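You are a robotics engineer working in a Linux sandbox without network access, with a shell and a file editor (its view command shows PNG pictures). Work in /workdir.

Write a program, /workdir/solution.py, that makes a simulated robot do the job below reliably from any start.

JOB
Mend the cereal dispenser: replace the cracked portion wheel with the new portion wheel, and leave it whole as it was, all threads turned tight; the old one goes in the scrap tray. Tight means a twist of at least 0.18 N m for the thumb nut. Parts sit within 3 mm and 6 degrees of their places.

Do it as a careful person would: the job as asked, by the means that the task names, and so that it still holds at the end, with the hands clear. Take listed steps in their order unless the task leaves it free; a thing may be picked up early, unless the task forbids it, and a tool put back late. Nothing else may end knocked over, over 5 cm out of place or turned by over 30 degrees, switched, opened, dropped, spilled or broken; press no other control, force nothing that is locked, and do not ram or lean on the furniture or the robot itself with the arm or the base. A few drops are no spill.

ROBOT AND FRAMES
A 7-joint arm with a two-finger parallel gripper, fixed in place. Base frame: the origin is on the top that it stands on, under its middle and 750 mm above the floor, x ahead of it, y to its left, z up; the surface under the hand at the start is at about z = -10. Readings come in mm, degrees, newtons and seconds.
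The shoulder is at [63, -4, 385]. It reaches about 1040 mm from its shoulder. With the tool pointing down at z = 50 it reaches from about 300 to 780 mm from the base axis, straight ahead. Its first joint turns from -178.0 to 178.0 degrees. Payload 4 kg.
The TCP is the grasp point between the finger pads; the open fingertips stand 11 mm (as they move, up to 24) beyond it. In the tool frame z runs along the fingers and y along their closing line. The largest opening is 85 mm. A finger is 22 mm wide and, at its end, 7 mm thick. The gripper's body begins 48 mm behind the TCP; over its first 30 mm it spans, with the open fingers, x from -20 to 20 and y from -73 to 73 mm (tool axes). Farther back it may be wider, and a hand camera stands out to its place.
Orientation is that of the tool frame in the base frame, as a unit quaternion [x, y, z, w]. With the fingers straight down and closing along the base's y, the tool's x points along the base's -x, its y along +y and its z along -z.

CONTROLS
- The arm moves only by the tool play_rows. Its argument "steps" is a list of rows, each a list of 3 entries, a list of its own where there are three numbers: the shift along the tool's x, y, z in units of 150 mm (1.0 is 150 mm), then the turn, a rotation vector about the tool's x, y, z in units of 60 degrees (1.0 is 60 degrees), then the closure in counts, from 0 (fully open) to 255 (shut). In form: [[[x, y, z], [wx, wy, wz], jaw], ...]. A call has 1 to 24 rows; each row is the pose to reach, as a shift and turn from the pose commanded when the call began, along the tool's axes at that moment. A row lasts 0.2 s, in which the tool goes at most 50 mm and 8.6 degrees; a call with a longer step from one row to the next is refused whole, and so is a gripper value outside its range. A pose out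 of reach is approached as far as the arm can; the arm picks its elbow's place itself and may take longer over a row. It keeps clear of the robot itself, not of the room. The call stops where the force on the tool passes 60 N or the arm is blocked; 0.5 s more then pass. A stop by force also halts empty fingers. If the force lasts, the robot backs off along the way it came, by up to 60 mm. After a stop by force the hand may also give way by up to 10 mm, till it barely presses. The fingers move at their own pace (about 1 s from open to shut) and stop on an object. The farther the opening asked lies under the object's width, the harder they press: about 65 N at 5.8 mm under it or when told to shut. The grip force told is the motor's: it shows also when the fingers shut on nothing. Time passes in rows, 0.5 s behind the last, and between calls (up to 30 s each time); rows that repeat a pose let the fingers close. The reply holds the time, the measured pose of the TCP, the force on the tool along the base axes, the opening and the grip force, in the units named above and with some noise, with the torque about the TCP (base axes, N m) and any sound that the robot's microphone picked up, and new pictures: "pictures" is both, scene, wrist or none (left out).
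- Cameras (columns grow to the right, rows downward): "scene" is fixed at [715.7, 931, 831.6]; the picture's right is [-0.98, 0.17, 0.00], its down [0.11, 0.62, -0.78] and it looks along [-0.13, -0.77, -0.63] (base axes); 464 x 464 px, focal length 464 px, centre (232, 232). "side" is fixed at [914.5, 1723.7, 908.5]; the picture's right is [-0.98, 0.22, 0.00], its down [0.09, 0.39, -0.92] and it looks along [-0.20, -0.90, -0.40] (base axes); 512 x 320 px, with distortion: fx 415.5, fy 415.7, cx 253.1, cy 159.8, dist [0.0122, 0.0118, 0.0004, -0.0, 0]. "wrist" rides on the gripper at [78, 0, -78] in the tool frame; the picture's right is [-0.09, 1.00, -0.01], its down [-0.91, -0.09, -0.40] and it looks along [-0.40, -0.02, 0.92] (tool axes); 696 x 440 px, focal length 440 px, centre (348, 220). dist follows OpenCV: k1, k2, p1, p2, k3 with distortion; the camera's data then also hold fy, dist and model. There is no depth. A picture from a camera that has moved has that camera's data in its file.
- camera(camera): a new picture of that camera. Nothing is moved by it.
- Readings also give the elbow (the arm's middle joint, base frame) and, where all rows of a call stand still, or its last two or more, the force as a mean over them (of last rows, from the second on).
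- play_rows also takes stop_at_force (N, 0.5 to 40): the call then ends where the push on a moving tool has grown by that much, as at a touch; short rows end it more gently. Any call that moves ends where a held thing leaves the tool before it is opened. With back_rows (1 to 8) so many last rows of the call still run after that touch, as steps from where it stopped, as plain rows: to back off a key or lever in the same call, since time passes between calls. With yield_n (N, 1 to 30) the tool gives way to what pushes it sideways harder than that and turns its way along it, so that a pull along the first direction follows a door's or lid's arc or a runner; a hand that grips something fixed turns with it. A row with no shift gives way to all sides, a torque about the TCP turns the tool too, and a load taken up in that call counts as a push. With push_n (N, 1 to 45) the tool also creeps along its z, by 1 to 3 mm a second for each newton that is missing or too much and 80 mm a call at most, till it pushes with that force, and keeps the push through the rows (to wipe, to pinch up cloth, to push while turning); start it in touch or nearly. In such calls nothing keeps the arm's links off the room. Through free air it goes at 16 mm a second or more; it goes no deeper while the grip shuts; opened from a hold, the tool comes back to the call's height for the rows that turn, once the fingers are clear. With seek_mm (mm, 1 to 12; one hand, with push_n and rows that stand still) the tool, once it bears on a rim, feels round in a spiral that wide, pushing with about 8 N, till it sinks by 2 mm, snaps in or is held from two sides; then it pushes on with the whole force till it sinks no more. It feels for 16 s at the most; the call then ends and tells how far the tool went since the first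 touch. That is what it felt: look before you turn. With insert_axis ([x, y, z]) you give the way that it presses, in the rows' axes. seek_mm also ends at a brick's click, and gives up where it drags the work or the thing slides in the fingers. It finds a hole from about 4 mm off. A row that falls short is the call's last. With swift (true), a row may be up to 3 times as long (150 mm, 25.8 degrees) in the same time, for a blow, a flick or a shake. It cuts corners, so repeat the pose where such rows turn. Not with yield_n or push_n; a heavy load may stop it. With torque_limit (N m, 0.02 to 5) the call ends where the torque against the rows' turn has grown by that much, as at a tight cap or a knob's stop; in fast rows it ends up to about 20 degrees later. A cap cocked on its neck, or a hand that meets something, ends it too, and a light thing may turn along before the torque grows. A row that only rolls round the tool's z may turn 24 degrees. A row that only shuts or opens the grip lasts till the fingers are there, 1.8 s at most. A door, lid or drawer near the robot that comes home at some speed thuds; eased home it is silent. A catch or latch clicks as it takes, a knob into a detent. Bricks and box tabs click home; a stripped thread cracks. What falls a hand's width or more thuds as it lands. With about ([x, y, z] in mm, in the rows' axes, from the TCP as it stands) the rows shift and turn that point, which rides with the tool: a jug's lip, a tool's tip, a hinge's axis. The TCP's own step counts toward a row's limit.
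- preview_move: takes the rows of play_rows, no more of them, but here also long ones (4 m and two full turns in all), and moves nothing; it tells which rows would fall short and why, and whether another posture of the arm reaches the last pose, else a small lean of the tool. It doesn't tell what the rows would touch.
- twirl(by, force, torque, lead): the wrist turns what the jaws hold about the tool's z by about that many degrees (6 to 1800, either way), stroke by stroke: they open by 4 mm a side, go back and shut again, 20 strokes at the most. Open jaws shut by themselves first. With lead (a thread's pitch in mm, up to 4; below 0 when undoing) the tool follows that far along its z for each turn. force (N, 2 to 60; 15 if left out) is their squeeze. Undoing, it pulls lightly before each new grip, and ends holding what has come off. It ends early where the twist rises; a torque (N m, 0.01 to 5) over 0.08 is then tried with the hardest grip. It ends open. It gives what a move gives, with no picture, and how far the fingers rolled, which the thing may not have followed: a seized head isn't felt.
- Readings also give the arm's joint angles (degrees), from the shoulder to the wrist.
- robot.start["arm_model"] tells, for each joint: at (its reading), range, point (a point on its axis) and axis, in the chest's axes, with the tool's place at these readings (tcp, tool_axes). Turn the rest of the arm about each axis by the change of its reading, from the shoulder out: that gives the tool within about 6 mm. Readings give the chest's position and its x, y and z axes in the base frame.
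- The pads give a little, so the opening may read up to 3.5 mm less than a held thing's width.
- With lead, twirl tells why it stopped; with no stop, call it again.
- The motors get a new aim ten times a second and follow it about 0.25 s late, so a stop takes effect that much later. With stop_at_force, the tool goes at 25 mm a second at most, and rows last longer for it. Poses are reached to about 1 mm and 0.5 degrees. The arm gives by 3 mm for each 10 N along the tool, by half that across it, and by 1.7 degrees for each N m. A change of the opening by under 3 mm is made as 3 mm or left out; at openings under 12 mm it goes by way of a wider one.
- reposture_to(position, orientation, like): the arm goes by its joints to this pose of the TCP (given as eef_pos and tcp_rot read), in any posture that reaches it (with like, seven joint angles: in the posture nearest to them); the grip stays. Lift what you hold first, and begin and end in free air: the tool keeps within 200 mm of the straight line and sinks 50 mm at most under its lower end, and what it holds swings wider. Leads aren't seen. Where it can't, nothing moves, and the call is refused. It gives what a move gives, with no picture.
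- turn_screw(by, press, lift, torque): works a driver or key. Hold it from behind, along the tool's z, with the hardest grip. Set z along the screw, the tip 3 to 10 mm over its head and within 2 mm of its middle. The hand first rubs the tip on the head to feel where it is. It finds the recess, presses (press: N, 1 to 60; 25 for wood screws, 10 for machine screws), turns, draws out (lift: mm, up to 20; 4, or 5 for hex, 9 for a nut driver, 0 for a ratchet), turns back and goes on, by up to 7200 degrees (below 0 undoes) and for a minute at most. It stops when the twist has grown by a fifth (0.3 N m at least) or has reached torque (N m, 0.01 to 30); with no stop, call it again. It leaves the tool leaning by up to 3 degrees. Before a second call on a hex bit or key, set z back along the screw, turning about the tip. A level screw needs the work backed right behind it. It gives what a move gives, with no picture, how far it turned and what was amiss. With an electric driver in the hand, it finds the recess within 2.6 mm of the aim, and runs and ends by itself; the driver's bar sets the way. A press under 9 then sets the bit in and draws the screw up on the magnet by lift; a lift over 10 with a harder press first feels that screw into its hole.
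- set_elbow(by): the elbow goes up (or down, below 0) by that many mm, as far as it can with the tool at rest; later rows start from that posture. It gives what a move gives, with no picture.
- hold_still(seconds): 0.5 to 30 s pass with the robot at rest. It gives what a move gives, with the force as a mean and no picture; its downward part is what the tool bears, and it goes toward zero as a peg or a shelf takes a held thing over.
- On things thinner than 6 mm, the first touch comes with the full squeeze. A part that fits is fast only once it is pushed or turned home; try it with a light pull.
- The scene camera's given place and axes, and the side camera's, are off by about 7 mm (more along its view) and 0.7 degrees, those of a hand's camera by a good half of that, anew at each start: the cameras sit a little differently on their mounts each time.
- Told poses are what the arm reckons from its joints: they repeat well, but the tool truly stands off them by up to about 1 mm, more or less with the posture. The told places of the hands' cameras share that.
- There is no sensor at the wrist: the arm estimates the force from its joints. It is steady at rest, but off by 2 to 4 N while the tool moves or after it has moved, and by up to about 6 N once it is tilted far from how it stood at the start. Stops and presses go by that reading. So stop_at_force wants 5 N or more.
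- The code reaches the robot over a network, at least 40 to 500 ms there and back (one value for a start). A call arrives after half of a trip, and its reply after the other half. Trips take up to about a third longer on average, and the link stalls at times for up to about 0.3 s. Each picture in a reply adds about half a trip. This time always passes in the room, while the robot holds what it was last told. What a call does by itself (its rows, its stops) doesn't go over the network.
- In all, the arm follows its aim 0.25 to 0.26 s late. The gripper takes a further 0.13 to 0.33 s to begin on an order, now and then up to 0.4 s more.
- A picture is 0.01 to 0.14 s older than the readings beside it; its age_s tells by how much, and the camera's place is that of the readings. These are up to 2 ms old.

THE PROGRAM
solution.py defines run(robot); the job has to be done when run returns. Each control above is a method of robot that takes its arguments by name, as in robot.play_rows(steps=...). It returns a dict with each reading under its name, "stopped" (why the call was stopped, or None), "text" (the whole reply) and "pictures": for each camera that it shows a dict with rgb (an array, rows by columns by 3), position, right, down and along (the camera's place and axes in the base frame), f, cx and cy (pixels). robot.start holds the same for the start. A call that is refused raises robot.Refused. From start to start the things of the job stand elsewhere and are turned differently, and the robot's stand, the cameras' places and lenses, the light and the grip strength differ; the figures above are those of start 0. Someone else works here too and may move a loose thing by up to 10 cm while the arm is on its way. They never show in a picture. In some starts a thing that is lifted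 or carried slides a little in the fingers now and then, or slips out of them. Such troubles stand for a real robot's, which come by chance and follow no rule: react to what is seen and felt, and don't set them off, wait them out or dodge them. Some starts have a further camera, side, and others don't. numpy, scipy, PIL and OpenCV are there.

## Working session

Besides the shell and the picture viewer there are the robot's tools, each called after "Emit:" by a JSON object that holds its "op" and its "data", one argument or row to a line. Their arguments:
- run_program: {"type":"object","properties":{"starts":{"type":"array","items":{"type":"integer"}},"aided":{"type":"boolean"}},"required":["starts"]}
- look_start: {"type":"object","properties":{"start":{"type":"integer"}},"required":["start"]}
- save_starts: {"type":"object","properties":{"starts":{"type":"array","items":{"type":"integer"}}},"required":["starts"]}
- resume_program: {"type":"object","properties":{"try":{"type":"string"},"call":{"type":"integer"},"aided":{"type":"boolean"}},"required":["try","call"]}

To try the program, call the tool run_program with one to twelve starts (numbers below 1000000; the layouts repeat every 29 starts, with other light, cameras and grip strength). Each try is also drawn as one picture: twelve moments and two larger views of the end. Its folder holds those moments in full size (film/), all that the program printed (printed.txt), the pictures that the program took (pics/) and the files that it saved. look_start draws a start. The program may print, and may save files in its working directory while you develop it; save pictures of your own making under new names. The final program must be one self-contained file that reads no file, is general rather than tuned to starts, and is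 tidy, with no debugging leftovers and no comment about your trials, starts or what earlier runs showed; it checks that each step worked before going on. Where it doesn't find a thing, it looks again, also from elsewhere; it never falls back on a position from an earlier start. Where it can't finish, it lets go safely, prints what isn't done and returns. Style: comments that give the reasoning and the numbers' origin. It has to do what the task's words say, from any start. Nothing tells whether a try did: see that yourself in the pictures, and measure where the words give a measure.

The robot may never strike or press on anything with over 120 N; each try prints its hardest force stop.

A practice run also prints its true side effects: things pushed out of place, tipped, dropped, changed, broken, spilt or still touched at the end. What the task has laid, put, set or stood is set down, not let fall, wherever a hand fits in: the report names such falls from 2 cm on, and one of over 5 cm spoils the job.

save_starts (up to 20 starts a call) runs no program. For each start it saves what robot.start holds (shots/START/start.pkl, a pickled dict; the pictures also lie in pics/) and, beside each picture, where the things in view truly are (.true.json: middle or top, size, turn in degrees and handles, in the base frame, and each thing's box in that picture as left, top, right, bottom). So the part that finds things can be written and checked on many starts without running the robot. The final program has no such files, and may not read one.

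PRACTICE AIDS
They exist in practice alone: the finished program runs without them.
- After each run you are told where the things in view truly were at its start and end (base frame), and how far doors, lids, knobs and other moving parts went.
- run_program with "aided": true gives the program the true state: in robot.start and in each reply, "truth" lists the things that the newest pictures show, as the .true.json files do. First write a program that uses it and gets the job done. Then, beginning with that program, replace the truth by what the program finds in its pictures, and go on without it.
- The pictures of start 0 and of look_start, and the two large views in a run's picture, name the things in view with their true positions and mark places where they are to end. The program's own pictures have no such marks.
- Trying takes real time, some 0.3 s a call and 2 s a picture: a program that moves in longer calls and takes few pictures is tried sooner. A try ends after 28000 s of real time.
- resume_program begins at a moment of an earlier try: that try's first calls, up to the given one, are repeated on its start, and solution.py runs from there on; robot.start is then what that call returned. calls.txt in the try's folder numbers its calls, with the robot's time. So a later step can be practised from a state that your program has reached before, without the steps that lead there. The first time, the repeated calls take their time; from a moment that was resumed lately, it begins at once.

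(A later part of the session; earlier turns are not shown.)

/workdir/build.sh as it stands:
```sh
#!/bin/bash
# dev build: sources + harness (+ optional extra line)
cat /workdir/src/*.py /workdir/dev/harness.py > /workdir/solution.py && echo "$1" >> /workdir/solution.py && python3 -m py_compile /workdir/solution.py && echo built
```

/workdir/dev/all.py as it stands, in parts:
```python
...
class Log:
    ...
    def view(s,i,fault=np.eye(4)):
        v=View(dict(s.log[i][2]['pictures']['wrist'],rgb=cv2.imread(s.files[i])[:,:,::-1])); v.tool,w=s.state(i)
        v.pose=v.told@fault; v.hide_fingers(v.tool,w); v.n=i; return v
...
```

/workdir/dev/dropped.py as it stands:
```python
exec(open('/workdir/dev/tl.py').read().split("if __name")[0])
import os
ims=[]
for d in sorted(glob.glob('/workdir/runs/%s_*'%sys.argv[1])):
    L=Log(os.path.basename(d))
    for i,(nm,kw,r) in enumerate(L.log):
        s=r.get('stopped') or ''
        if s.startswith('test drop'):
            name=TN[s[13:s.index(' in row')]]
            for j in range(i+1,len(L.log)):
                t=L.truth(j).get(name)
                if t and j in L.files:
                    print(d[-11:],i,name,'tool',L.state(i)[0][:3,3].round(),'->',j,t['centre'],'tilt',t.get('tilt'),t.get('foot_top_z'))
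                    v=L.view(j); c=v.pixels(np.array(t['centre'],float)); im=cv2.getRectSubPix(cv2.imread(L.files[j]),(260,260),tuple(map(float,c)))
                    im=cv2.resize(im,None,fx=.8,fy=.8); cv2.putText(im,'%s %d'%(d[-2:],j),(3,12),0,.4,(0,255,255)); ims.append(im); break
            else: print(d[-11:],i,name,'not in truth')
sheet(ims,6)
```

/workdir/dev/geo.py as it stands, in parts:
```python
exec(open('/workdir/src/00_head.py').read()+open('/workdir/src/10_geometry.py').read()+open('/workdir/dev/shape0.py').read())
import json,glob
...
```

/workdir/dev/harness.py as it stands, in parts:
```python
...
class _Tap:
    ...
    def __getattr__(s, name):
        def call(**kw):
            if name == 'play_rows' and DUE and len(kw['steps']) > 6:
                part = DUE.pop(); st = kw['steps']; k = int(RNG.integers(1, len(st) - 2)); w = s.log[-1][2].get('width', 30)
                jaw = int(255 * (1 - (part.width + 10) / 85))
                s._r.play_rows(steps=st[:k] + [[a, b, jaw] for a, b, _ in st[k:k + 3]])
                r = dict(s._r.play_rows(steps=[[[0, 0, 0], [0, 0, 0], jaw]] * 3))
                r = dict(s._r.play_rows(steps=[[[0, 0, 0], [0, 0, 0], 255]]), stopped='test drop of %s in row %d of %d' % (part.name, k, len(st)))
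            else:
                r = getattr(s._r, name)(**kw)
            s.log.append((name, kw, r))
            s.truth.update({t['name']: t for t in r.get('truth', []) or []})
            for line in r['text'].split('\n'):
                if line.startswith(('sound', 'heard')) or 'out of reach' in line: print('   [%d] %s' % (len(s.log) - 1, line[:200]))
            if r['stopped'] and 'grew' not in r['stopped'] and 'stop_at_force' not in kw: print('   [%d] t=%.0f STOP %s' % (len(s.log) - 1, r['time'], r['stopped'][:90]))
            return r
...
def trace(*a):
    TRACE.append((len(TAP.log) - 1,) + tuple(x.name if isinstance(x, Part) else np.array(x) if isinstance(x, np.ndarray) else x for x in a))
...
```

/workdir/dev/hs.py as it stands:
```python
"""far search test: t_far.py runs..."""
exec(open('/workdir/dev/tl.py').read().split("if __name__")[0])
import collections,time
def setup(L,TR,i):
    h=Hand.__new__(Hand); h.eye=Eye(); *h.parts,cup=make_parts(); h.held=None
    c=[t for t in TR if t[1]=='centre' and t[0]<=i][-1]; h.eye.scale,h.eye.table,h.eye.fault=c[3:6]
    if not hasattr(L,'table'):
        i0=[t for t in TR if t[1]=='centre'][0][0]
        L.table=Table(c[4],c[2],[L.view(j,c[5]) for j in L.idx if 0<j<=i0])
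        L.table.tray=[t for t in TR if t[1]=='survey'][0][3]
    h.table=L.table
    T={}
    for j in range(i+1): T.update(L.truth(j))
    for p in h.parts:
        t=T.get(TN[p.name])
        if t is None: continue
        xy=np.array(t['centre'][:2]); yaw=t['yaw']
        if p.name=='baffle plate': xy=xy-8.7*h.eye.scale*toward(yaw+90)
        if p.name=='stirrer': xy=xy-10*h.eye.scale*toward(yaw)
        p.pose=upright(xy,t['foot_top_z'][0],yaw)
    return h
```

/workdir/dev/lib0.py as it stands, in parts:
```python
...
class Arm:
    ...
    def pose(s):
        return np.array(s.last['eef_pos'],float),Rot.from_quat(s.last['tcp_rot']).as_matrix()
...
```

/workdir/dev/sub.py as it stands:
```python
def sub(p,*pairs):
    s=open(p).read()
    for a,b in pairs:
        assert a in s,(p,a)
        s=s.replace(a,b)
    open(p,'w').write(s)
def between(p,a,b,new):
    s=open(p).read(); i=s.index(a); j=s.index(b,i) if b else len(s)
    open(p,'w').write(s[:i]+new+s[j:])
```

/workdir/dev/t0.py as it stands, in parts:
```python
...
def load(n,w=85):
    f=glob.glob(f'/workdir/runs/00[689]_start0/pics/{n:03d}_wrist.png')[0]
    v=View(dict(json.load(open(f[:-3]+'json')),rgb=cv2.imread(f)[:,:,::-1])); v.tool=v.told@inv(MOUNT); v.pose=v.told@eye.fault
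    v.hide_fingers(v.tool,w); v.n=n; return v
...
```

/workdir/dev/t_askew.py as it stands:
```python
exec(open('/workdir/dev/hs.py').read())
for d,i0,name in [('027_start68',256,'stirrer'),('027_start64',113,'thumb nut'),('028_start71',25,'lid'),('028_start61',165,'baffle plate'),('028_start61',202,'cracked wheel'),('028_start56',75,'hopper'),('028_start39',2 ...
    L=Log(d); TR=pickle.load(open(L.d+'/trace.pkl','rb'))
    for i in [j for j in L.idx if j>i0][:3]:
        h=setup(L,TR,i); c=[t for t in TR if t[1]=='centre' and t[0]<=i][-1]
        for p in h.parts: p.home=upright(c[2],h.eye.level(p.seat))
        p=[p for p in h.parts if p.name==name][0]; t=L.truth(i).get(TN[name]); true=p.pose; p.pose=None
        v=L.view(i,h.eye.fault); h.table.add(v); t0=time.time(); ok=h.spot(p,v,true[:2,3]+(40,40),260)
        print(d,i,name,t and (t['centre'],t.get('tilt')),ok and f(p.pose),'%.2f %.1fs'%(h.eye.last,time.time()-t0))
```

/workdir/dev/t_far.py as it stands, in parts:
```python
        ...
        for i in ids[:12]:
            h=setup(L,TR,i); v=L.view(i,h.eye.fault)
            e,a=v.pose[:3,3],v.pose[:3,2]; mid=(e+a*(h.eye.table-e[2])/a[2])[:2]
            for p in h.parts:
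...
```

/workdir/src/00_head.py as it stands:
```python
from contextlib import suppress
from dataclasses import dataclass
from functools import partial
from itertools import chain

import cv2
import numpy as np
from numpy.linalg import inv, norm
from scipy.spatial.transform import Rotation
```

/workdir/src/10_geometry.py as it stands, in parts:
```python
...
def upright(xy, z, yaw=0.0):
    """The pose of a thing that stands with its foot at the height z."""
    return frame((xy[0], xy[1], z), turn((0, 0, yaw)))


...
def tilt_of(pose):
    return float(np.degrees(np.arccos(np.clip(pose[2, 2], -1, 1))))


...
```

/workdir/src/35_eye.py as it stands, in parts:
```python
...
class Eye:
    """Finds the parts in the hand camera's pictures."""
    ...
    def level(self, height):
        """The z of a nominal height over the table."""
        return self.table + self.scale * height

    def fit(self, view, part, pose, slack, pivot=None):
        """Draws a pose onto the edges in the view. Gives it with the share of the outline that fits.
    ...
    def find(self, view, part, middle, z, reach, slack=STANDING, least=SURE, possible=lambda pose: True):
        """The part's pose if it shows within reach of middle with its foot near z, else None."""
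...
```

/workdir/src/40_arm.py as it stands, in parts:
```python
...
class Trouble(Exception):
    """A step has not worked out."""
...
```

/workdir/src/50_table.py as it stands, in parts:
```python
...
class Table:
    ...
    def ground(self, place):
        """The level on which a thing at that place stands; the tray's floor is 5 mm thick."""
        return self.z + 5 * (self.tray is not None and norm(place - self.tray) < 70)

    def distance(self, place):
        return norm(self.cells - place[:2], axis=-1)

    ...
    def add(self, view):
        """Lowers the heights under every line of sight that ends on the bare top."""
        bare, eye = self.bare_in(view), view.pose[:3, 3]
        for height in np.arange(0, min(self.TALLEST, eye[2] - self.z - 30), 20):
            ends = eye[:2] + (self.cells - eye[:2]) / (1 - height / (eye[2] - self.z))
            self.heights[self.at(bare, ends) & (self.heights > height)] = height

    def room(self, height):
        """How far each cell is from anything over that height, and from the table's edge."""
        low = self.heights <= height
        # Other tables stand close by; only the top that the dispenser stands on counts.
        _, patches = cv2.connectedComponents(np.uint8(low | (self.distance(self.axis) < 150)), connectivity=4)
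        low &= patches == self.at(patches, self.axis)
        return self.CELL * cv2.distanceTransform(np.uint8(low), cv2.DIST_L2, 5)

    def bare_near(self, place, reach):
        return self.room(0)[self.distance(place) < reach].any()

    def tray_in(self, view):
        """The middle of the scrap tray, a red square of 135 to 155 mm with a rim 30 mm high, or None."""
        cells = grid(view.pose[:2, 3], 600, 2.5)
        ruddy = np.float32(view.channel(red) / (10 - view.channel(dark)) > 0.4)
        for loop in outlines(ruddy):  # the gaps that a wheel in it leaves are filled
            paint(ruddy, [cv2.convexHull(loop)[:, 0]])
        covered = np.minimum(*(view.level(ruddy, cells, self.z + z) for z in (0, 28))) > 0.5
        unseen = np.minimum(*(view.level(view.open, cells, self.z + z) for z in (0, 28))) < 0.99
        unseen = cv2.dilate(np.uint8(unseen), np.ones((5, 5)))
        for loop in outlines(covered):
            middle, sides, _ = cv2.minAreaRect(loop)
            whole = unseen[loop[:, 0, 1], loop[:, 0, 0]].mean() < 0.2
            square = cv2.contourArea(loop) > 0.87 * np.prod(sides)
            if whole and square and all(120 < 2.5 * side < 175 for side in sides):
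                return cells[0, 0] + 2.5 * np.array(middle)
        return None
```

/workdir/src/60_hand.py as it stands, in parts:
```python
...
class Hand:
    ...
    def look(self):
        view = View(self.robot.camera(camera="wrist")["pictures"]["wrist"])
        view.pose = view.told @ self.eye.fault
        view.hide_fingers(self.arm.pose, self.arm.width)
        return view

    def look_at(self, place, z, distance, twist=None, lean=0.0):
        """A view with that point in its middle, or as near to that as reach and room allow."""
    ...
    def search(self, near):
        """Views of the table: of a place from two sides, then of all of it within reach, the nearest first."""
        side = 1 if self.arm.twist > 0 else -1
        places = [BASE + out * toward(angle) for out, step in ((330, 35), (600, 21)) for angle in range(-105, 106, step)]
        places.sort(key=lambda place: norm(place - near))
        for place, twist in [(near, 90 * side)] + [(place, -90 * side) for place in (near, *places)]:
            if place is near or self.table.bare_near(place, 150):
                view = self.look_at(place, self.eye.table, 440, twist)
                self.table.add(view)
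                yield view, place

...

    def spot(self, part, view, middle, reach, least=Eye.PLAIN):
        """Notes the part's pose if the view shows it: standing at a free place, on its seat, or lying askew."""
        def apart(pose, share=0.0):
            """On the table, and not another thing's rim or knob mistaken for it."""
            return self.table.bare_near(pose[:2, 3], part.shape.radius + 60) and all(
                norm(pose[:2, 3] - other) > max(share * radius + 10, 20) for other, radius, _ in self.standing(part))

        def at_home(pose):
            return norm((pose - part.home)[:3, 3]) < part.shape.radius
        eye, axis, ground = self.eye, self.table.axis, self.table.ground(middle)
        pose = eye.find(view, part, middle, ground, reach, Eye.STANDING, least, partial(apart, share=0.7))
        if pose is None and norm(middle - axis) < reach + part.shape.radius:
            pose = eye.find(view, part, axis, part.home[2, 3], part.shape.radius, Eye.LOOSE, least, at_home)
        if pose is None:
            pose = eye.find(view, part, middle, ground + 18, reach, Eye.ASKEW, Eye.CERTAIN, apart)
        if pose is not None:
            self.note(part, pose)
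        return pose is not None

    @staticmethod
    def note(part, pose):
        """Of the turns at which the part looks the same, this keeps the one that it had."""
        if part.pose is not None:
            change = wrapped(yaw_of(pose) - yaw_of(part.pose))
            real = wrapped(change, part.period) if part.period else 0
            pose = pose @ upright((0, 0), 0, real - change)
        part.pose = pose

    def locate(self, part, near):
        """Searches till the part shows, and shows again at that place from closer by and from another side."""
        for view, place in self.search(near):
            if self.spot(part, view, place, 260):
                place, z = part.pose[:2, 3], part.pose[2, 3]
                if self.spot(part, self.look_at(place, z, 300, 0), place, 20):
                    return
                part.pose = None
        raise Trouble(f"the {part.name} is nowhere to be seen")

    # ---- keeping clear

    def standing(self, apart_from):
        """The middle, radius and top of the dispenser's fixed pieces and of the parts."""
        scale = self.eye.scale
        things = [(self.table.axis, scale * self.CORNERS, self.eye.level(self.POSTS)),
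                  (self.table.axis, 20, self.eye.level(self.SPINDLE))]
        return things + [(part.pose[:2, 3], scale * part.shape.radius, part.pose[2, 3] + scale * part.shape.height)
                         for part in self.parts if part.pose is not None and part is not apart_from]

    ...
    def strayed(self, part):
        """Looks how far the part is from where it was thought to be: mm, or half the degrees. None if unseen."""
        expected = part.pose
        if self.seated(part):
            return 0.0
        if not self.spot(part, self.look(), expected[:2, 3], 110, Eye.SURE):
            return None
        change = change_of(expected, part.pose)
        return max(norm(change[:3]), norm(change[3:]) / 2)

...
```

```bash
cd /workdir && sed -n 8,27p dev/t_far.py | tail -8; cat > /tmp/e4.py <<'EOF'
exec(open('/workdir/dev/sub.py').read())
sub('src/60_hand.py',
('''            """On the table, and not another thing's rim or knob mistaken for it."""
            return self.table.bare_near(pose[:2, 3], part.shape.radius + 60) and all(''',
'''            """Rules out the leaflet's drawings, and another thing's rim or knob."""
            return self.table.open_above(pose[:2, 3], part.shape.radius) and all('''),
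('Eye.ASKEW, Eye.CERTAIN, apart)','Eye.ASKEW, Eye.PLAIN, apart)'),
("self.table.bare_near(place, 150)","self.table.room(0)[self.table.distance(place) < 150].any()"))
between('src/50_table.py','    def bare_near','    def tray_in','''    def open_above(self, place, radius):
        """Whether a part could lie there: by the dispenser, in the tray, or where nothing tall stands."""
        return (norm(place - self.axis) < 150 or self.ground(place) > self.z
                or (self.heights[self.distance(place) < radius] < 200).any())

''')
EOF
python3 /tmp/e4.py && python3 dev/t_askew.py | head -9; (timeout 560 python3 dev/t_far.py 025 > /tmp/far25.txt 2>&1 &) ; sleep 1
```

```text
        p.pose=upright(xy,t['foot_top_z'][0],yaw)
    return h
if __name__=='__main__':
    S=collections.defaultdict(collections.Counter); ims=[]; SUP=collections.defaultdict(list); t0=time.time()
    only=[a[1:] for a in sys.argv[1:] if a[0]=='+']
    for d in sorted(sum([glob.glob('/workdir/runs/%s*'%a) for a in sys.argv[1:] if a[0]!='+'],[])):
        L=Log(d.split('/')[-1]); TR=pickle.load(open(L.d+'/trace.pkl','rb'))
        dn=[t[0] for t in TR if t[1]=='down']
027_start68 261 stirrer ([619.0, -111.0, 20.0], 0) (615.0 -102.0 11.4 y55.4 t0.7) 0.97 1.3s
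027_start68 264 stirrer ([619.0, -111.0, 20.0], 0) (614.2 -102.7 10.2 y54.7 t1.4) 0.95 1.4s
027_start68 266 stirrer ([619.0, -111.0, 20.0], 0) (614.3 -103.1 9.9 y54.3 t1.6) 0.91 1.3s
027_start64 118 thumb nut ([618.0, 274.0, 11.0], 25) (626.9 268.2 -13.2 y-6.3 t15.2) 0.89 1.3s
027_start64 120 thumb nut ([618.0, 274.0, 11.0], 25) False 0.70 1.4s
027_start64 122 thumb nut ([618.0, 274.0, 11.0], 25) (617.4 273.8 0.3 y39.2 t0.0) 1.00 0.1s
028_start71 30 lid ([271.0, 438.0, 35.0], 29) False 0.70 2.5s
028_start71 33 lid ([271.0, 438.0, 35.0], 29) (264.0 439.9 19.8 y1.3 t28.6) 0.78 2.5s
028_start71 35 lid ([271.0, 438.0, 35.0], 29) (264.6 439.6 20.0 y3.6 t28.3) 0.76 1.7s
```

```bash
cd /workdir && python3 - <<'EOF'
import pickle,numpy as np
for d in ('027_start56','028_start56'):
    l=pickle.load(open('/workdir/runs/%s/log.pkl'%d,'rb'))
    for j in range(0,27 if d[2]=='7' else 14):
        r=l[j][2]
        if 'joint angles' in r and l[j][0]!='camera': print(d[:3],j,l[j][0][:5],np.round(r['eef_pos']),np.round(r['joint angles']),np.round(r['elbow']),(r.get('stopped') or '')[:40])
EOF
python3 dev/tl.py 028_start56 12 42 -t | cut -c1-120; sleep 200; cat /tmp/far25.txt
```

```text
027 0 start [106. 427. 432.] [82. 16. -2. 82.  1. 81. 96.] [ 82. 117. 789.] 
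027 1 play_ [106. 427. 432.] [82. 16. -2. 82.  1. 81. 96.] [ 82. 117. 789.] 
027 2 play_ [106. 427. 430.] [82. 16. -2. 82.  1. 81. 96.] [ 82. 117. 788.] 
027 3 play_ [259. 300. 421.] [ 62.   7.   7.  96.  -1.  77. 105.] [ 90.  45. 802.] 
027 5 play_ [322. 273. 349.] [ 44.  17.  17. 101. -25.  73. 124.] [156.  83. 786.] 
027 7 play_ [290. 297. 326.] [ 76.  15.  31. 106.  -9.  61.  10.] [ 93. 108. 790.] 
027 9 play_ [337. 270. 345.] [ 64.  23.  48. 101. -34.  79. -44.] [140. 148. 771.] 
027 11 play_ [283. 319. 346.] [ 81.  16.  22. 101.   6.  66. -53.] [ 84. 119. 788.] stopped in row 10: the arm was blocked (
027 12 play_ [283. 318. 396.] [ 81.  14.  22.  95.   7.  74. -52.] [ 81. 100. 793.] 
027 13 play_ [283. 319. 400.] [ 81.  13.  22.  94.   7.  75. -52.] [ 81.  98. 794.] 
027 14 play_ [283. 319. 430.] [ 73.  11.  22.  90.  -4.  80. -40.] [ 90.  78. 797.] 
027 15 play_ [324. 255. 420.] [ 71.   8.  32.  96.  -5.  77. -98.] [ 87.  59. 801.] 
027 17 play_ [255. 334. 348.] [  83.   18.   12.   99.   17.   70. -115.] [ 81. 132. 784.] 
027 19 play_ [278. 308. 326.] [ 50.  14.  -5. 106.   1.  60.  -2.] [131.  77. 792.] 
027 21 play_ [240. 336. 344.] [ 61.  20. -20.  99.  26.  73.  53.] [133. 122. 781.] 
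027 23 play_ [316. 292. 349.] [ 26.  19. -10.  99. -17.  70.  55.] [183.  54. 784.] 
027 25 play_ [246. 311. 419.] [ 36.  10. -27.  95.   4.  77.  99.] [118.  35. 800.] 
028 0 start [106. 427. 432.] [82. 16. -2. 82.  1. 81. 96.] [ 82. 117. 789.] 
028 1 play_ [106. 427. 432.] [82. 16. -2. 82.  1. 81. 96.] [ 82. 117. 789.] 
028 2 play_ [106. 427. 430.] [82. 16. -2. 82.  1. 81. 96.] [ 82. 117. 788.] 
028 3 play_ [260. 300. 420.] [ 62.   7.   7.  96.  -1.  76. 105.] [ 90.  44. 802.] 
028 5 play_ [322. 273. 349.] [ 44.  18.  17. 101. -24.  73. 124.] [156.  85. 786.] 
028 7 play_ [289. 297. 326.] [ 77.  15.  31. 107.  -9.  61.  10.] [ 92. 108. 790.] 
028 9 play_ [336. 271. 345.] [ 65.  23.  49. 101. -34.  79. -44.] [139. 148. 771.] 
028 11 play_ [267. 330. 346.] [ 83.  19.  14.  99.  16.  69. -54.] [ 82. 136. 783.] 
028 13 play_ [313. 268. 420.] [ 70.   9.  28.  95.  -4.  77. -98.] [ 88.  62. 800.] 
028_start56 [ 0.96 -2.29]
    12 walk lid (282.8 296.3 198.1 y0.0 t0.0) 0.764
    12 calibrate [0.71 0.88 0.75 0.94 0.76]
    18 centre [287.37 301.32] 0.959 -1.45 (0.7 -2.7 -9.2 y-0.0 t0.1)
    40 survey (473.3 246.5 -1.5 y2.9 t0.0) [680.84 360.3 ] ..
    42 hover lid 0 0.962
Traceback (most recent call last):
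  File "/workdir/dev/t_far.py", line 38, in <module>
    ok=h.spot(p,v,mid,260)
  File "/workdir/src/60_hand.py", line 77, in spot
    pose = eye.find(view, part, axis, part.home[2, 3], part.shape.radius, Eye.LOOSE, least, at_home)
                                      ~~~~~~~~~^^^^^^
TypeError: 'NoneType' object is not subscriptable
```

```bash
cd /workdir && cat > /tmp/e5.py <<'EOF'
exec(open('/workdir/dev/sub.py').read())
between('src/60_hand.py','        def apart(pose','        def at_home','''        def apart(pose, share=0.0):
            """Rules out the leaflet's drawings, and another thing's rim or knob."""
            gaps = [norm(pose[:2, 3] - other) - max(share * radius, 10) for other, radius, _ in self.standing(part)]
            return min(gaps) > 10 and self.table.could_bear(pose, part.shape.radius)

''')
between('src/50_table.py','    def open_above','    def tray_in','''    def could_bear(self, pose, radius):
        """Whether a part could lie there: over the top, and by the dispenser, in the tray or in the open."""
        place = pose[:2, 3]
        in_the_open = (self.heights[self.distance(place) < radius] < 200).any()
        return pose[2, 3] > self.z - 5 and (norm(place - self.axis) < 150 or self.ground(place) > self.z or in_the_open)

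''')
sub('dev/t_far.py',("    return h\n","    for p in h.parts: p.home=upright(c[2],h.eye.level(p.seat))\n    return h\n"),("v=L.view(i,h.eye.fault)\n","v=L.view(i,h.eye.fault); h.table.add(v)\n"))
EOF
python3 /tmp/e5.py; (OMP_NUM_THREADS=1 timeout 570 python3 dev/t_far.py 025_start5[2567] > /tmp/far25.txt 2>&1 &) ; OMP_NUM_THREADS=1 timeout 570 python3 dev/t_far.py 023_start4[0145] > /tmp/far23.txt 2>&1; sleep 5; cat /tmp/far25.txt /tmp/far23.txt
```

```text
lid {'FALSE': 1, 'absent': 6, 'right': 5}
hopper {'absent': 8}
thumb nut {'right': 4, 'FALSE': 4}
stirrer {'absent': 5, 'right': 3}
baffle plate {'FALSE': 1, 'absent': 6, 'right': 1}
new wheel {'right': 8}
cracked wheel {'right': 13, 'absent': 6}
('baffle plate', 'FALSE') [0.77]
('baffle plate', 'right') [0.84]
('cracked wheel', 'right') [0.77 0.81 0.97 0.98 0.99 0.99 0.99 0.99]
('lid', 'FALSE') [1.]
('lid', 'right') [0.8  0.84 0.88 0.9  0.92]
('new wheel', 'right') [0.88 0.89 0.93 0.98 1.   1.   1.   1.  ]
('stirrer', 'right') [0.89 0.91 1.  ]
('thumb nut', 'FALSE') [0.86 0.82 0.78 0.76]
('thumb nut', 'right') [0.8  0.97 1.   1.  ]
165 s
lid {'absent': 9, 'FALSE': 11, 'right': 11}
hopper {'absent': 13, 'right': 7}
thumb nut {'right': 4, 'FALSE': 5}
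stirrer {'absent': 7, 'right': 2}
baffle plate {'absent': 4, 'right': 5}
new wheel {'right': 7, 'absent': 1}
cracked wheel {'right': 9, 'absent': 20, 'FALSE': 4}
('baffle plate', 'right') [0.83 0.94 0.96 0.98 0.99]
('cracked wheel', 'FALSE') [0.76 0.74 0.74 0.73]
('cracked wheel', 'right') [0.91 0.91 0.92 0.92 0.97 0.97 0.98 0.99]
('hopper', 'right') [0.76 0.79 1.05 1.09 1.15 1.15 1.18]
('lid', 'FALSE') [0.81 0.8  0.79 0.79 0.79 0.79 0.76 0.75]
('lid', 'right') [0.78 0.79 0.86 0.86 0.91 0.91 0.92 0.92]
('new wheel', 'right') [0.81 0.93 0.98 0.99 0.99 0.99 1.  ]
('stirrer', 'right') [0.78 1.  ]
('thumb nut', 'FALSE') [0.83 0.82 0.81 0.77 0.72]
('thumb nut', 'right') [0.94 0.94 0.96 1.  ]
293 s
```

View /workdir/v/m.png

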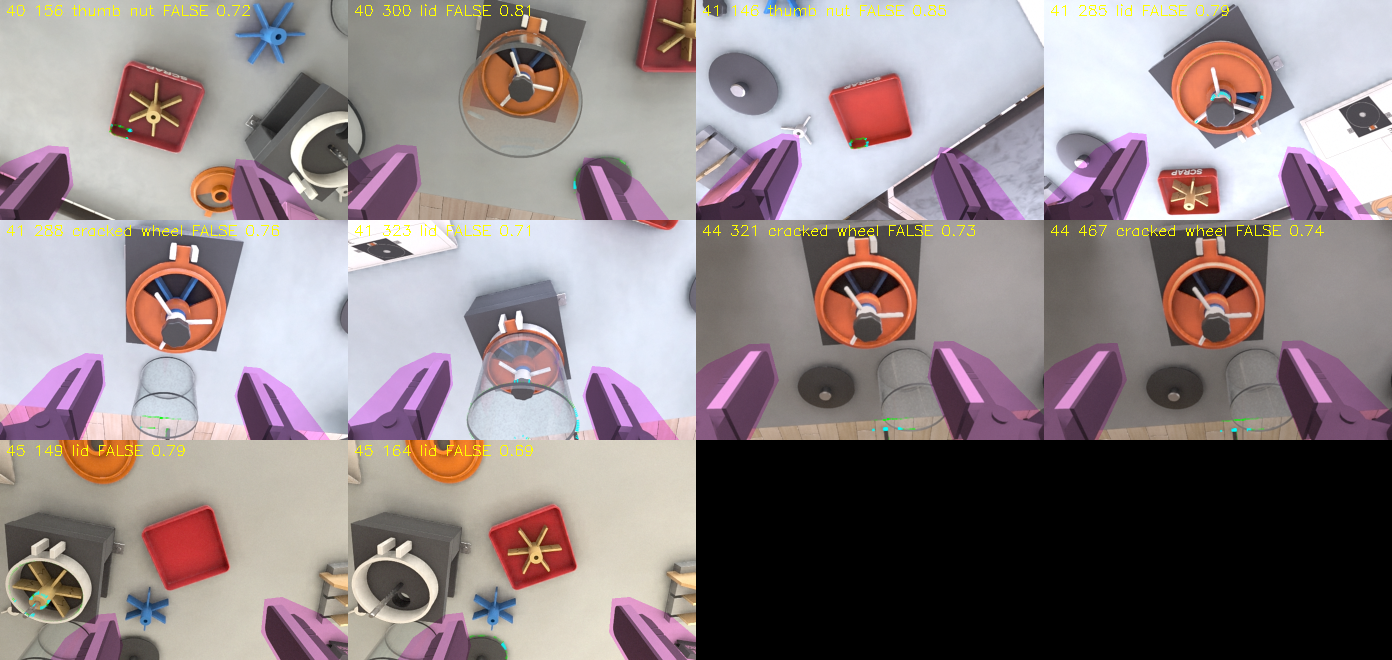

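```bash
cd /workdir && cat > /tmp/e6.py <<'EOF'
exec(open('/workdir/dev/sub.py').read())
between('src/60_hand.py','    def spot(self','    @staticmethod','''    def spot(self, part, view, middle, reach, least=Eye.PLAIN, askew=False):
        """Notes the part's pose if the view shows it: standing at a free place or on its seat, or else lying askew."""
        def apart(pose):
            """Rules out the leaflet's drawings, and another thing's rim or knob."""
            gaps = [norm(pose[:2, 3] - other) - (10 if askew else 0.7 * radius)
                    for other, radius, _ in self.standing(part)]
            return min(gaps) > 10 and self.table.could_bear(pose, part.shape.radius)

        def at_home(pose):
            return norm((pose - part.home)[:3, 3]) < part.shape.radius
        eye, axis, ground = self.eye, self.table.axis, self.table.ground(middle)
        pose = eye.find(view, part, middle, ground + 18 * askew, reach, Eye.ASKEW if askew else Eye.STANDING, least, apart)
        if pose is None and norm(middle - axis) < reach + part.shape.radius:
            slack = Eye.ASKEW if askew else Eye.LOOSE
            pose = eye.find(view, part, axis, part.home[2, 3], part.shape.radius, slack, least, at_home)
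        if pose is not None:
            self.note(part, pose)
        return pose is not None

''')
between('src/60_hand.py','    def locate(self','    # ---- keeping','''    def confirm(self, part, view):
        """Whether a further view shows the part as it is thought to lie. If so, its pose is refined."""
        pose, support = self.eye.fit(view, part, part.pose, 2 * Eye.LOOSE)
        trace("confirm", part, part.pose, pose, support)
        agrees = support > Eye.PLAIN and norm((pose - part.pose)[:3, 3]) < 15
        if agrees:
            part.pose = pose
        return agrees

    def locate(self, part, near):
        """Searches till the part shows, and shows again at that place from closer by and from another side.

        A part is far more likely to stand than to lie askew, so two views are tried for that first.
        """
        views = self.search(near)
        while pair := list(islice(views, 2)):
            for askew, (view, middle) in product((False, True), pair):
                if self.spot(part, view, middle, 260, askew=askew):
                    place = part.pose[:2, 3]
                    closer = self.look_at(place, part.pose[2, 3], 300, 0)
                    if self.spot(part, closer, place, 20) or self.confirm(part, closer):
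                        return
                    part.pose = None
        raise Trouble(f"the {part.name} is nowhere to be seen")

''')
sub('src/60_hand.py',
('''        if not self.spot(part, self.look(), expected[:2, 3], 110, Eye.SURE):
''','''        view, place = self.look(), expected[:2, 3]
        askew = tilt_of(expected) > 5 or expected[2, 3] > self.table.ground(place) + 4
        if not (askew and self.confirm(part, view)) and not self.spot(part, view, place, 110, Eye.SURE):
'''))
sub('src/00_head.py',('import chain','import chain, islice, product'))
sub('dev/harness.py',('(part.width + 10) / 85','(w + 3.5) / 85'))
EOF
python3 /tmp/e6.py; python3 --version; (OMP_NUM_THREADS=1 timeout 570 python3 dev/t_far.py 025 > /tmp/far25.txt 2>&1 &) ; OMP_NUM_THREADS=1 timeout 570 python3 dev/t_far.py 023 > /tmp/far23.txt 2>&1; sleep 5; cat /tmp/far25.txt /tmp/far23.txt | grep -v "'right')"; ./build.sh "DROPS.update({'lid': (2,), 'hopper': (2,), 'baffle plate': (2,), 'stirrer': (2,), 'new wheel': (1,), 'thumb nut': (2,)})"
```

```text
Python 3.13.15
lid {'absent': 17, 'FALSE': 1, 'right': 5, 'MISS': 1}
hopper {'absent': 16}
thumb nut {'right': 7, 'absent': 9}
stirrer {'right': 7, 'absent': 9}
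baffle plate {'absent': 12, 'FALSE': 1, 'right': 3}
new wheel {'right': 15, 'absent': 1}
cracked wheel {'right': 21, 'absent': 15}
('baffle plate', 'FALSE') [0.77]
('lid', 'FALSE') [0.86]
88 s
lid {'absent': 37, 'right': 12, 'FALSE': 2}
hopper {'absent': 23, 'right': 6}
thumb nut {'right': 10, 'absent': 5, 'MISS': 1}
stirrer {'right': 5, 'MISS': 1, 'absent': 9}
baffle plate {'absent': 11, 'right': 4}
new wheel {'absent': 3, 'right': 11}
cracked wheel {'right': 23, 'absent': 32, 'MISS': 1}
('lid', 'FALSE') [0.81 0.71]
110 s
built
```

Emit:
{"op": "run_program", "data": {
  "starts": [39,55,56,64,62,63,69,71],
  "aided": true
}}

```text
start 39: the program ran to its end; ended at 1018 s after 439 calls; force stops 0; side effects: none; picture: runs/029_start39/film.png
truly, at the start (base frame, mm): portion wheel middle [400.0, 62.0, 23.0], turned -95.0 degrees; baffle plate middle [573.0, 111.0, 122.0], turned -145.0 degrees; cereal stirrer middle [560.0, 113.0, 148.0], turned -145.0 degrees; cereal hopper middle [568.0, 118.0, 171.0], turned -145.0 degrees; hopper lid middle [568.0, 118.0, 234.0], turned -145.0 degrees; thumb nut middle [568.0, 118.0, 166.0], turned -145.0 degrees; cracked portion wheel middle [568.0, 118.0, 112.0], turned -145.0 degrees; scrap top [436.0, -149.0, 1.0], turned -158.0 degrees
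truly, at the end (base frame, mm): 
   [180] t=415 STOP test drop of new wheel in row 5 of 16
the arm did not arrive: test drop of new wheel in row 5 of 1; trying again
   [217] t=489 STOP test drop of baffle plate in row 4 of 16
the arm did not arrive: test drop of baffle plate in row 4 o; trying again
   [261] t=572 STOP test drop of stirrer in row 12 of 21
the arm did not arrive: test drop of stirrer in row 12 of 21; trying again
the fingers do not get round the stirrer; trying again
the fingers do not get round the stirrer; trying again
the fingers do not get round the stirrer; trying again
Giving up, as the fingers do not get round the stirrer. Not done: put on the stirrer
real 732 s, cpu 39, calls 433

start 55: the program ran to its end; ended at 681 s after 316 calls; force stops 0; side effects: none; picture: runs/029_start55/film.png
truly, at the start (base frame, mm): portion wheel middle [379.0, 80.0, 18.0], turned 70.0 degrees; baffle plate middle [560.0, 229.0, 114.0], turned -132.0 degrees; cereal stirrer middle [548.0, 228.0, 139.0], turned -132.0 degrees; cereal hopper middle [554.0, 235.0, 161.0], turned -132.0 degrees; hopper lid middle [554.0, 235.0, 223.0], turned -132.0 degrees; thumb nut middle [554.0, 235.0, 157.0], turned -132.0 degrees; cracked portion wheel middle [554.0, 235.0, 105.0], turned -132.0 degrees; scrap top [435.0, -99.0, -2.0], turned -127.0 degrees
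truly, at the end (base frame, mm): portion wheel middle [554.0, 235.0, 105.0], turned 49.0 degrees; baffle plate middle [727.0, -10.0, 3.0], turned -132.0 degrees; cereal stirrer middle [418.0, -310.0, 3.0], turned -148.0 degrees; cereal hopper middle [345.0, 310.0, 46.0], turned -103.0 degrees; hopper lid middle [400.0, 460.0, 10.0], turned -112.0 degrees; thumb nut middle [526.0, -270.0, 1.0], turned -96.0 degrees; cracked portion wheel middle [436.0, -96.0, 23.0], turned 173.0 degrees; scrap top [436.0, -99.0, -2.0], turned -127.0 degrees; scrap tray middle [436.0, -99.0, 10.0], turned -127.0 degrees; leaflet middle [989.0, 257.0, 123.0], turned -124.0 degrees
   [178] t=400 STOP test drop of new wheel in row 12 of 15
the arm did not arrive: test drop of new wheel in row 12 of ; trying again
   [226] t=488 STOP test drop of baffle plate in row 8 of 17
the arm did not arrive: test drop of baffle plate in row 8 o; trying again
the baffle plate is not between the fingers; trying again
the baffle plate is not between the fingers; trying again
the baffle plate is not between the fingers; trying again
Giving up, as the baffle plate is not between the fingers. Not done: put on the baffle plate
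real 539 s, cpu 52, calls 312

start 56: the program ran to its end; ended at 558 s after 263 calls; force stops 0; side effects: none; picture: runs/029_start56/film.png
truly, at the start (base frame, mm): portion wheel middle [472.0, 248.0, 23.0], turned 123.0 degrees; baffle plate middle [286.0, 310.0, 119.0], turned 7.0 degrees; cereal stirrer middle [297.0, 303.0, 144.0], turned 7.0 degrees; cereal hopper middle [287.0, 302.0, 166.0], turned 7.0 degrees; hopper lid middle [287.0, 302.0, 228.0], turned 7.0 degrees; thumb nut middle [287.0, 302.0, 161.0], turned 7.0 degrees; cracked portion wheel middle [287.0, 302.0, 109.0], turned 7.0 degrees; scrap top [680.0, 358.0, 2.0], turned 7.0 degrees; leaflet middle [-12.0, 527.0, 121.0], turned 16.0 degrees
truly, at the end (base frame, mm): portion wheel middle [474.0, 242.0, 24.0], turned -180.0 degrees; baffle plate middle [316.0, 548.0, 7.0], turned 20.0 degrees; cereal stirrer middle [559.0, 142.0, 7.0], turned -20.0 degrees; cereal hopper middle [465.0, 444.0, 51.0], turned 7.0 degrees; hopper lid middle [416.0, 110.0, 14.0], turned -34.0 degrees; thumb nut middle [96.0, 370.0, 5.0], turned -134.0 degrees; cracked portion wheel middle [681.0, 361.0, 27.0], turned 21.0 degrees; scrap top [680.0, 358.0, 2.0], turned 7.0 degrees; scrap tray middle [680.0, 358.0, 14.0], turned 7.0 degrees; cross divider middle [868.0, 387.0, 23.0], turned -17.0 degrees; cross divider middle [883.0, 435.0, 23.0], turned -17.0 degrees
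   [183] t=389 STOP test drop of new wheel in row 10 of 14
the arm did not arrive: test drop of new wheel in row 10 of ; trying again
the new wheel is not between the fingers; trying again
the new wheel is not between the fingers; trying again
the new wheel is not between the fingers; trying again
Giving up, as the new wheel is not between the fingers. Not done: put on the new wheel
real 410 s, cpu 39, calls 261

start 64: the program ran to its end; ended at 692 s after 304 calls; force stops 0; side effects: none; picture: runs/029_start64/film.png
truly, at the start (base frame, mm): portion wheel middle [434.0, 166.0, 26.0], turned -161.0 degrees; baffle plate middle [431.0, 339.0, 130.0], turned -121.0 degrees; cereal stirrer middle [418.0, 334.0, 156.0], turned -121.0 degrees; cereal hopper middle [423.0, 343.0, 180.0], turned -121.0 degrees; hopper lid middle [423.0, 343.0, 246.0], turned -121.0 degrees; thumb nut middle [423.0, 343.0, 175.0], turned -121.0 degrees; cracked portion wheel middle [423.0, 343.0, 119.0], turned -121.0 degrees; scrap top [337.0, -15.0, 3.0], turned -121.0 degrees
truly, at the end (base frame, mm): portion wheel middle [423.0, 344.0, 119.0], turned 180.0 degrees; baffle plate middle [610.0, 242.0, 10.0], turned -36.0 degrees; cereal stirrer middle [354.0, 529.0, 10.0], turned -139.0 degrees; cereal hopper middle [225.0, 460.0, 56.0], turned -21.0 degrees; hopper lid middle [551.0, 19.0, 17.0], turned -151.0 degrees; thumb nut middle [236.0, 325.0, 8.0], turned -106.0 degrees; cracked portion wheel middle [338.0, -14.0, 30.0], turned 170.0 degrees; scrap top [337.0, -15.0, 3.0], turned -121.0 degrees; leaflet middle [761.0, 504.0, 130.0], turned -103.0 degrees; scrap tray middle [337.0, -15.0, 14.0], turned -121.0 degrees
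   [180] t=422 STOP test drop of new wheel in row 2 of 14
the arm did not arrive: test drop of new wheel in row 2 of 1; trying again
   [218] t=500 STOP test drop of baffle plate in row 11 of 20
the arm did not arrive: test drop of baffle plate in row 11 ; trying again
the baffle plate is not between the fingers; trying again
the baffle plate is not between the fingers; trying again
the baffle plate is not between the fingers; trying again
Giving up, as the baffle plate is not between the fingers. Not done: put on the baffle plate
real 492 s, cpu 36, calls 300

start 62: the program ran to its end; ended at 1205 s after 359 calls; force stops 0; side effects: none; picture: runs/029_start62/film.png
truly, at the start (base frame, mm): portion wheel middle [504.0, 258.0, 21.0], turned -121.0 degrees; baffle plate middle [658.0, 309.0, 121.0], turned -135.0 degrees; cereal stirrer middle [645.0, 307.0, 146.0], turned -135.0 degrees; cereal hopper middle [652.0, 315.0, 169.0], turned -135.0 degrees; hopper lid middle [652.0, 315.0, 233.0], turned -135.0 degrees; thumb nut middle [652.0, 315.0, 165.0], turned -135.0 degrees; cracked portion wheel middle [652.0, 315.0, 111.0], turned -135.0 degrees; scrap top [552.0, -53.0, -1.0], turned -159.0 degrees
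truly, at the end (base frame, mm): portion wheel middle [441.0, 182.0, 33.0], turned 51.0 degrees; baffle plate middle [344.0, 304.0, 5.0], turned -100.0 degrees; cereal stirrer middle [556.0, 141.0, 5.0], turned 170.0 degrees; cereal hopper middle [461.0, 436.0, 50.0], turned -175.0 degrees; hopper lid middle [420.0, 125.0, 12.0], turned -145.0 degrees; thumb nut middle [665.0, 95.0, 3.0], turned -175.0 degrees; cracked portion wheel middle [550.0, -52.0, 25.0], turned 86.0 degrees; scrap top [552.0, -53.0, -1.0], turned -159.0 degrees; scrap tray middle [552.0, -53.0, 10.0], turned -159.0 degrees
   [173] t=432 STOP test drop of new wheel in row 8 of 13
the arm did not arrive: test drop of new wheel in row 8 of 1; trying again
the new wheel is nowhere to be seen; trying again
the new wheel is nowhere to be seen; trying again
the new wheel is nowhere to be seen; trying again
Giving up, as the new wheel is nowhere to be seen. Not done: put on the new wheel
real 1118 s, cpu 371, calls 357

start 63: the program ran to its end; ended at 482 s after 204 calls; force stops 0; side effects: none; picture: runs/029_start63/film.png
truly, at the start (base frame, mm): portion wheel middle [500.0, 223.0, 24.0], turned 9.0 degrees; baffle plate middle [330.0, 259.0, 117.0], turned 11.0 degrees; cereal stirrer middle [341.0, 253.0, 142.0], turned 11.0 degrees; cereal hopper middle [332.0, 251.0, 163.0], turned 11.0 degrees; hopper lid middle [332.0, 251.0, 223.0], turned 11.0 degrees; thumb nut middle [332.0, 251.0, 159.0], turned 11.0 degrees; cracked portion wheel middle [332.0, 251.0, 108.0], turned 11.0 degrees; scrap top [588.0, 436.0, 3.0], turned 0.0 degrees
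truly, at the end (base frame, mm): portion wheel middle [149.0, 73.0, 26.0], turned 46.0 degrees; baffle plate middle [327.0, 502.0, 9.0], turned 29.0 degrees; cereal stirrer middle [566.0, 9.0, 9.0], turned 79.0 degrees; cereal hopper middle [449.0, 64.0, 51.0], turned -18.0 degrees; hopper lid middle [615.0, 125.0, 15.0], turned -19.0 degrees; thumb nut middle [431.0, 415.0, 7.0], turned -113.0 degrees; cracked portion wheel middle [589.0, 438.0, 28.0], turned -30.0 degrees; scrap top [588.0, 436.0, 3.0], turned 0.0 degrees; leaflet middle [-7.0, 433.0, 124.0], turned 23.0 degrees
   [163] t=380 STOP test drop of new wheel in row 11 of 14
the arm did not arrive: test drop of new wheel in row 11 of ; trying again
   [177] out of reach, approached as far as the arm can: row 20 (row 20: the arm would meet the robot's body; short by 6.0 mm and 0.0 degrees)
   [178] out of reach, approached as far as the arm can: row 2 (row 2: the arm would meet the robot's body; short by 5.0 mm and 0.0 degrees)
   [180] out of reach, approached as far as the arm can: row 1 (row 1: the arm would meet the robot's body; short by 19.0 mm and 0.0 degrees)
the arm did not arrive: out of reach; trying again
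   [184] out of reach, approached as far as the arm can: row 20 (row 20: the arm would meet the robot's body; short by 5.0 mm and 0.0 degrees)
   [185] out of reach, approached as far as the arm can: row 2 (row 2: the arm would meet the robot's body; short by 5.0 mm and 0.0 degrees)
   [187] out of reach, approached as far as the arm can: row 1 (row 1: the arm would meet the robot's body; short by 19.0 mm and 0.0 degrees)
the arm did not arrive: out of reach; trying again
   [191] out of reach, approached as far as the arm can: row 20 (row 20: the arm would meet the robot's body; short by 5.0 mm and 0.0 degrees)
   [192] out of reach, approached as far as the arm can: row 2 (row 2: the arm would meet the robot's body; short by 5.0 mm and 0.0 degrees)
   [194] out of reach, approached as far as the arm can: row 1 (row 1: the arm would meet the robot's body; short by 19.0 mm and 0.0 degrees)
the arm did not arrive: out of reach; trying again
   [198] out of reach, approached as far as the arm can: row 20 (row 20: the arm would meet the robot's body; short by 6.0 mm and 0.0 degrees)
   [199] out of reach, approached as far as the arm can: row 2 (row 2: the arm would meet the robot's body; short by 6.0 mm and 0.0 degrees)
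   [201] out of reach, approached as far as the arm can: row 1 (row 1: the arm would meet the robot's body; short by 18.0 mm and 0.0 degrees)
Giving up, as the arm did not arrive: out of reach. Not done: put on the new wheel
real 351 s, cpu 17, calls 202

start 69: the program ran to its end; ended at 1328 s after 570 calls; force stops 0; side effects: none; picture: runs/029_start69/film.png
truly, at the start (base frame, mm): portion wheel middle [556.0, -212.0, 22.0], turned 178.0 degrees; baffle plate middle [476.0, -37.0, 118.0], turned -34.0 degrees; cereal stirrer middle [479.0, -49.0, 144.0], turned -34.0 degrees; cereal hopper middle [471.0, -44.0, 166.0], turned -34.0 degrees; hopper lid middle [471.0, -44.0, 228.0], turned -34.0 degrees; thumb nut middle [471.0, -44.0, 161.0], turned -34.0 degrees; cracked portion wheel middle [471.0, -44.0, 109.0], turned -34.0 degrees; scrap top [750.0, -94.0, 1.0], turned -22.0 degrees
truly, at the end (base frame, mm): portion wheel middle [471.0, -44.0, 109.0], turned -155.0 degrees; baffle plate middle [475.0, -38.0, 118.0], turned -34.0 degrees; cereal stirrer middle [669.0, 277.0, 7.0], turned 125.0 degrees; cereal hopper middle [355.0, -236.0, 50.0], turned 7.0 degrees; hopper lid middle [340.0, 115.0, 13.0], turned 106.0 degrees; thumb nut middle [565.0, 120.0, 5.0], turned 51.0 degrees; cracked portion wheel middle [750.0, -97.0, 26.0], turned -77.0 degrees; scrap top [750.0, -94.0, 1.0], turned -22.0 degrees; leaflet middle [351.0, 338.0, 127.0], turned -30.0 degrees
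   [169] t=377 STOP test drop of new wheel in row 13 of 16
the arm did not arrive: test drop of new wheel in row 13 of ; trying again
   [203] t=444 STOP test drop of baffle plate in row 5 of 19
the arm did not arrive: test drop of baffle plate in row 5 o; trying again
   [239] t=510 STOP test drop of stirrer in row 10 of 21
the arm did not arrive: test drop of stirrer in row 10 of 21; trying again
the fingers do not get round the stirrer; trying again
the fingers do not get round the stirrer; trying again
the fingers do not get round the stirrer; trying again
Giving up, as the fingers do not get round the stirrer. Not done: put on the stirrer
real 955 s, cpu 111, calls 564

start 71: the program ran to its end; ended at 2009 s after 838 calls; force stops 0; side effects: none; picture: runs/029_start71/film.png
truly, at the start (base frame, mm): portion wheel middle [224.0, 444.0, 19.0], turned -116.0 degrees; baffle plate middle [198.0, 632.0, 119.0], turned -85.0 degrees; cereal stirrer middle [190.0, 621.0, 145.0], turned -85.0 degrees; cereal hopper middle [189.0, 631.0, 168.0], turned -85.0 degrees; hopper lid middle [189.0, 631.0, 232.0], turned -85.0 degrees; thumb nut middle [189.0, 631.0, 163.0], turned -85.0 degrees; cracked portion wheel middle [189.0, 631.0, 109.0], turned -85.0 degrees; scrap top [462.0, 374.0, -3.0], turned -69.0 degrees
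truly, at the end (base frame, mm): portion wheel middle [189.0, 631.0, 109.0], turned -145.0 degrees; baffle plate middle [198.0, 633.0, 119.0], turned -85.0 degrees; cereal stirrer middle [190.0, 621.0, 145.0], turned -86.0 degrees; cereal hopper middle [25.0, 476.0, 48.0], turned -75.0 degrees; hopper lid middle [270.0, 295.0, 10.0], turned -125.0 degrees; thumb nut middle [283.0, 426.0, 1.0], turned -180.0 degrees; cracked portion wheel middle [464.0, 373.0, 23.0], turned 121.0 degrees; scrap top [462.0, 374.0, -3.0], turned -69.0 degrees; scrap tray middle [462.0, 374.0, 8.0], turned -69.0 degrees; cross divider middle [309.0, 83.0, 20.0], turned -144.0 degrees; cross divider middle [340.0, 39.0, 20.0], turned -144.0 degrees; divider rest middle [340.0, 39.0, 3.0], turned -144.0 degrees; handle board middle [371.0, -4.0, 63.0], turned -144.0 degrees
   [165] t=410 STOP test drop of new wheel in row 4 of 14
the arm did not arrive: test drop of new wheel in row 4 of 1; trying again
   [202] t=489 STOP test drop of baffle plate in row 1 of 15
the arm did not arrive: test drop of baffle plate in row 1 o; trying again
   [238] t=564 STOP test drop of stirrer in row 13 of 16
the arm did not arrive: test drop of stirrer in row 13 of 16; trying again
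   [271] t=636 STOP test drop of thumb nut in row 11 of 21
the arm did not arrive: test drop of thumb nut in row 11 of ; trying again
the thumb nut does not go onto its seat; trying again
the thumb nut does not go onto its seat; trying again
the thumb nut does not go onto its seat; trying again
Giving up, as the thumb nut does not go onto its seat. Not done: put on the thumb nut
real 2061 s, cpu 24, calls 830
```

```bash
cd /workdir && sed -i "s/'tool',L.state(i)\[0\]\[:3,3\].round(),/'tool',L.state(i)[0][:3,3].round(),'axis %.0f'%norm(L.state(i)[0][:2,3]-start_truth(L.start%29)['thumb nut']['centre'][:2]),/" dev/dropped.py && python3 dev/dropped.py 029; python3 dev/dropped.py 02[78] | awk '{print}' | sed 's/tool.*axis/axis/; s/-> .*tilt/tilt/'
```

```text
029_start39 180 portion wheel tool [448.  76. 257.] axis 127 -> 186 [397.0, 58.0, 23.0] tilt 0 [-3.0, 49.0]
029_start39 217 baffle plate tool [653. -73. 224.] axis 209 -> 223 [664.0, -120.0, 7.0] tilt 0 [-3.0, 17.0]
029_start39 261 cereal stirrer not in truth
029_start55 178 portion wheel tool [554. 236. 236.] axis 1 -> 184 [794.0, 248.0, 18.0] tilt 0 [-6.0, 43.0]
029_start55 226 baffle plate tool [610. 142. 215.] axis 108 -> 232 [727.0, -10.0, 3.0] tilt 180 [-6.0, 13.0]
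029_start56 183 portion wheel tool [286. 301. 240.] axis 1 -> 189 [474.0, 242.0, 24.0] tilt 142 [-37.0, 86.0]
029_start62 173 portion wheel tool [651. 314. 256.] axis 2 -> 179 [441.0, 182.0, 33.0] tilt 125 [-39.0, 105.0]
029_start63 163 portion wheel tool [331. 250. 237.] axis 1 -> 169 [149.0, 73.0, 26.0] tilt 142 [-21.0, 73.0]
029_start64 180 portion wheel tool [432. 166. 268.] axis 177 -> 186 [441.0, 174.0, 26.0] tilt 0 [-1.0, 53.0]
029_start64 218 baffle plate tool [455. 330. 320.] axis 35 -> 224 [610.0, 242.0, 10.0] tilt 180 [-1.0, 20.0]
029_start69 169 portion wheel tool [472. -44. 241.] axis 1 -> 175 [472.0, -44.0, 109.0] tilt 0 [84.0, 134.0]
029_start69 203 baffle plate tool [ 542. -306.  219.] axis 271 -> 209 [544.0, -382.0, 7.0] tilt 0 [-3.0, 16.0]
029_start69 239 cereal stirrer tool [566.  -3. 220.] axis 103 -> 245 [669.0, 277.0, 7.0] tilt 180 [-3.0, 16.0]
029_start71 165 portion wheel tool [222. 481. 255.] axis 154 -> 171 [226.0, 449.0, 19.0] tilt 0 [-7.0, 45.0]
029_start71 202 baffle plate tool [-55. 639. 183.] axis 244 -> 208 [-51.0, 643.0, 3.0] tilt 0 [-7.0, 13.0]
029_start71 238 cereal stirrer tool [191. 631. 220.] axis 2 -> 244 [191.0, 621.0, 145.0] tilt 0 [135.0, 155.0]
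029_start71 271 thumb nut tool [321. 565. 218.] axis 148 -> 277 [408.0, 558.0, 1.0] tilt 180 [-7.0, 9.0]
027_start39 112 thumb nut axis 237 tilt 180 [0.0, 16.0]
027_start41 106 thumb nut axis 204 tilt 180 [-9.0, 7.0]
027_start41 136 cereal stirrer not in truth
027_start55 112 thumb nut axis 546 tilt 86 [-753.0, -710.0]
027_start56 113 thumb nut not in truth
027_start56 143 cereal stirrer not in truth
027_start64 112 thumb nut axis 160 tilt 25 [-6.0, 27.0]
027_start68 112 thumb nut axis 474 tilt 180 [-3.0, 13.0]
027_start68 140 cereal stirrer axis 234 tilt 0 [-3.0, 17.0]
027_start68 255 cereal stirrer axis 196 tilt 0 [10.0, 30.0]
028_start39 24 hopper lid axis 188 tilt 180 [-3.0, 31.0]
028_start55 24 hopper lid axis 273 tilt 0 [-6.0, 26.0]
028_start55 51 cereal hopper axis 280 tilt 0 [-6.0, 99.0]
028_start55 170 baffle plate axis 290 tilt 0 [-6.0, 13.0]
028_start55 207 cracked portion wheel axis 0 tilt 142 [-28.0, 69.0]
028_start56 47 hopper lid axis 231 tilt 0 [-2.0, 30.0]
028_start56 74 cereal hopper axis 201 tilt 160 [-11.0, 149.0]
028_start61 24 hopper lid axis 224 tilt 0 [-4.0, 29.0]
028_start61 51 cereal hopper axis 44 tilt 0 [110.0, 215.0]
028_start61 164 baffle plate axis 108 tilt 21 [81.0, 168.0]
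028_start61 201 cracked portion wheel axis 270 tilt 20 [-4.0, 74.0]
028_start61 240 portion wheel axis 175 tilt 0 [-4.0, 46.0]
028_start63 24 hopper lid axis 332 tilt 0 [-1.0, 31.0]
028_start63 51 cereal hopper axis 164 tilt 90 [-18.0, 137.0]
028_start64 24 hopper lid axis 156 tilt 178 [-3.0, 38.0]
028_start69 26 hopper lid axis 205 tilt 0 [-3.0, 30.0]
028_start69 57 cereal hopper axis 165 tilt 90 [-763.0, -601.0]
028_start71 24 hopper lid axis 236 tilt 29 [-19.0, 89.0]
```

```bash
cd /workdir && ./build.sh && tail -3 solution.py
```

```text
built
        log.append((n, kw, r))
    pickle.dump(log, open('log.pkl', 'wb'))
```

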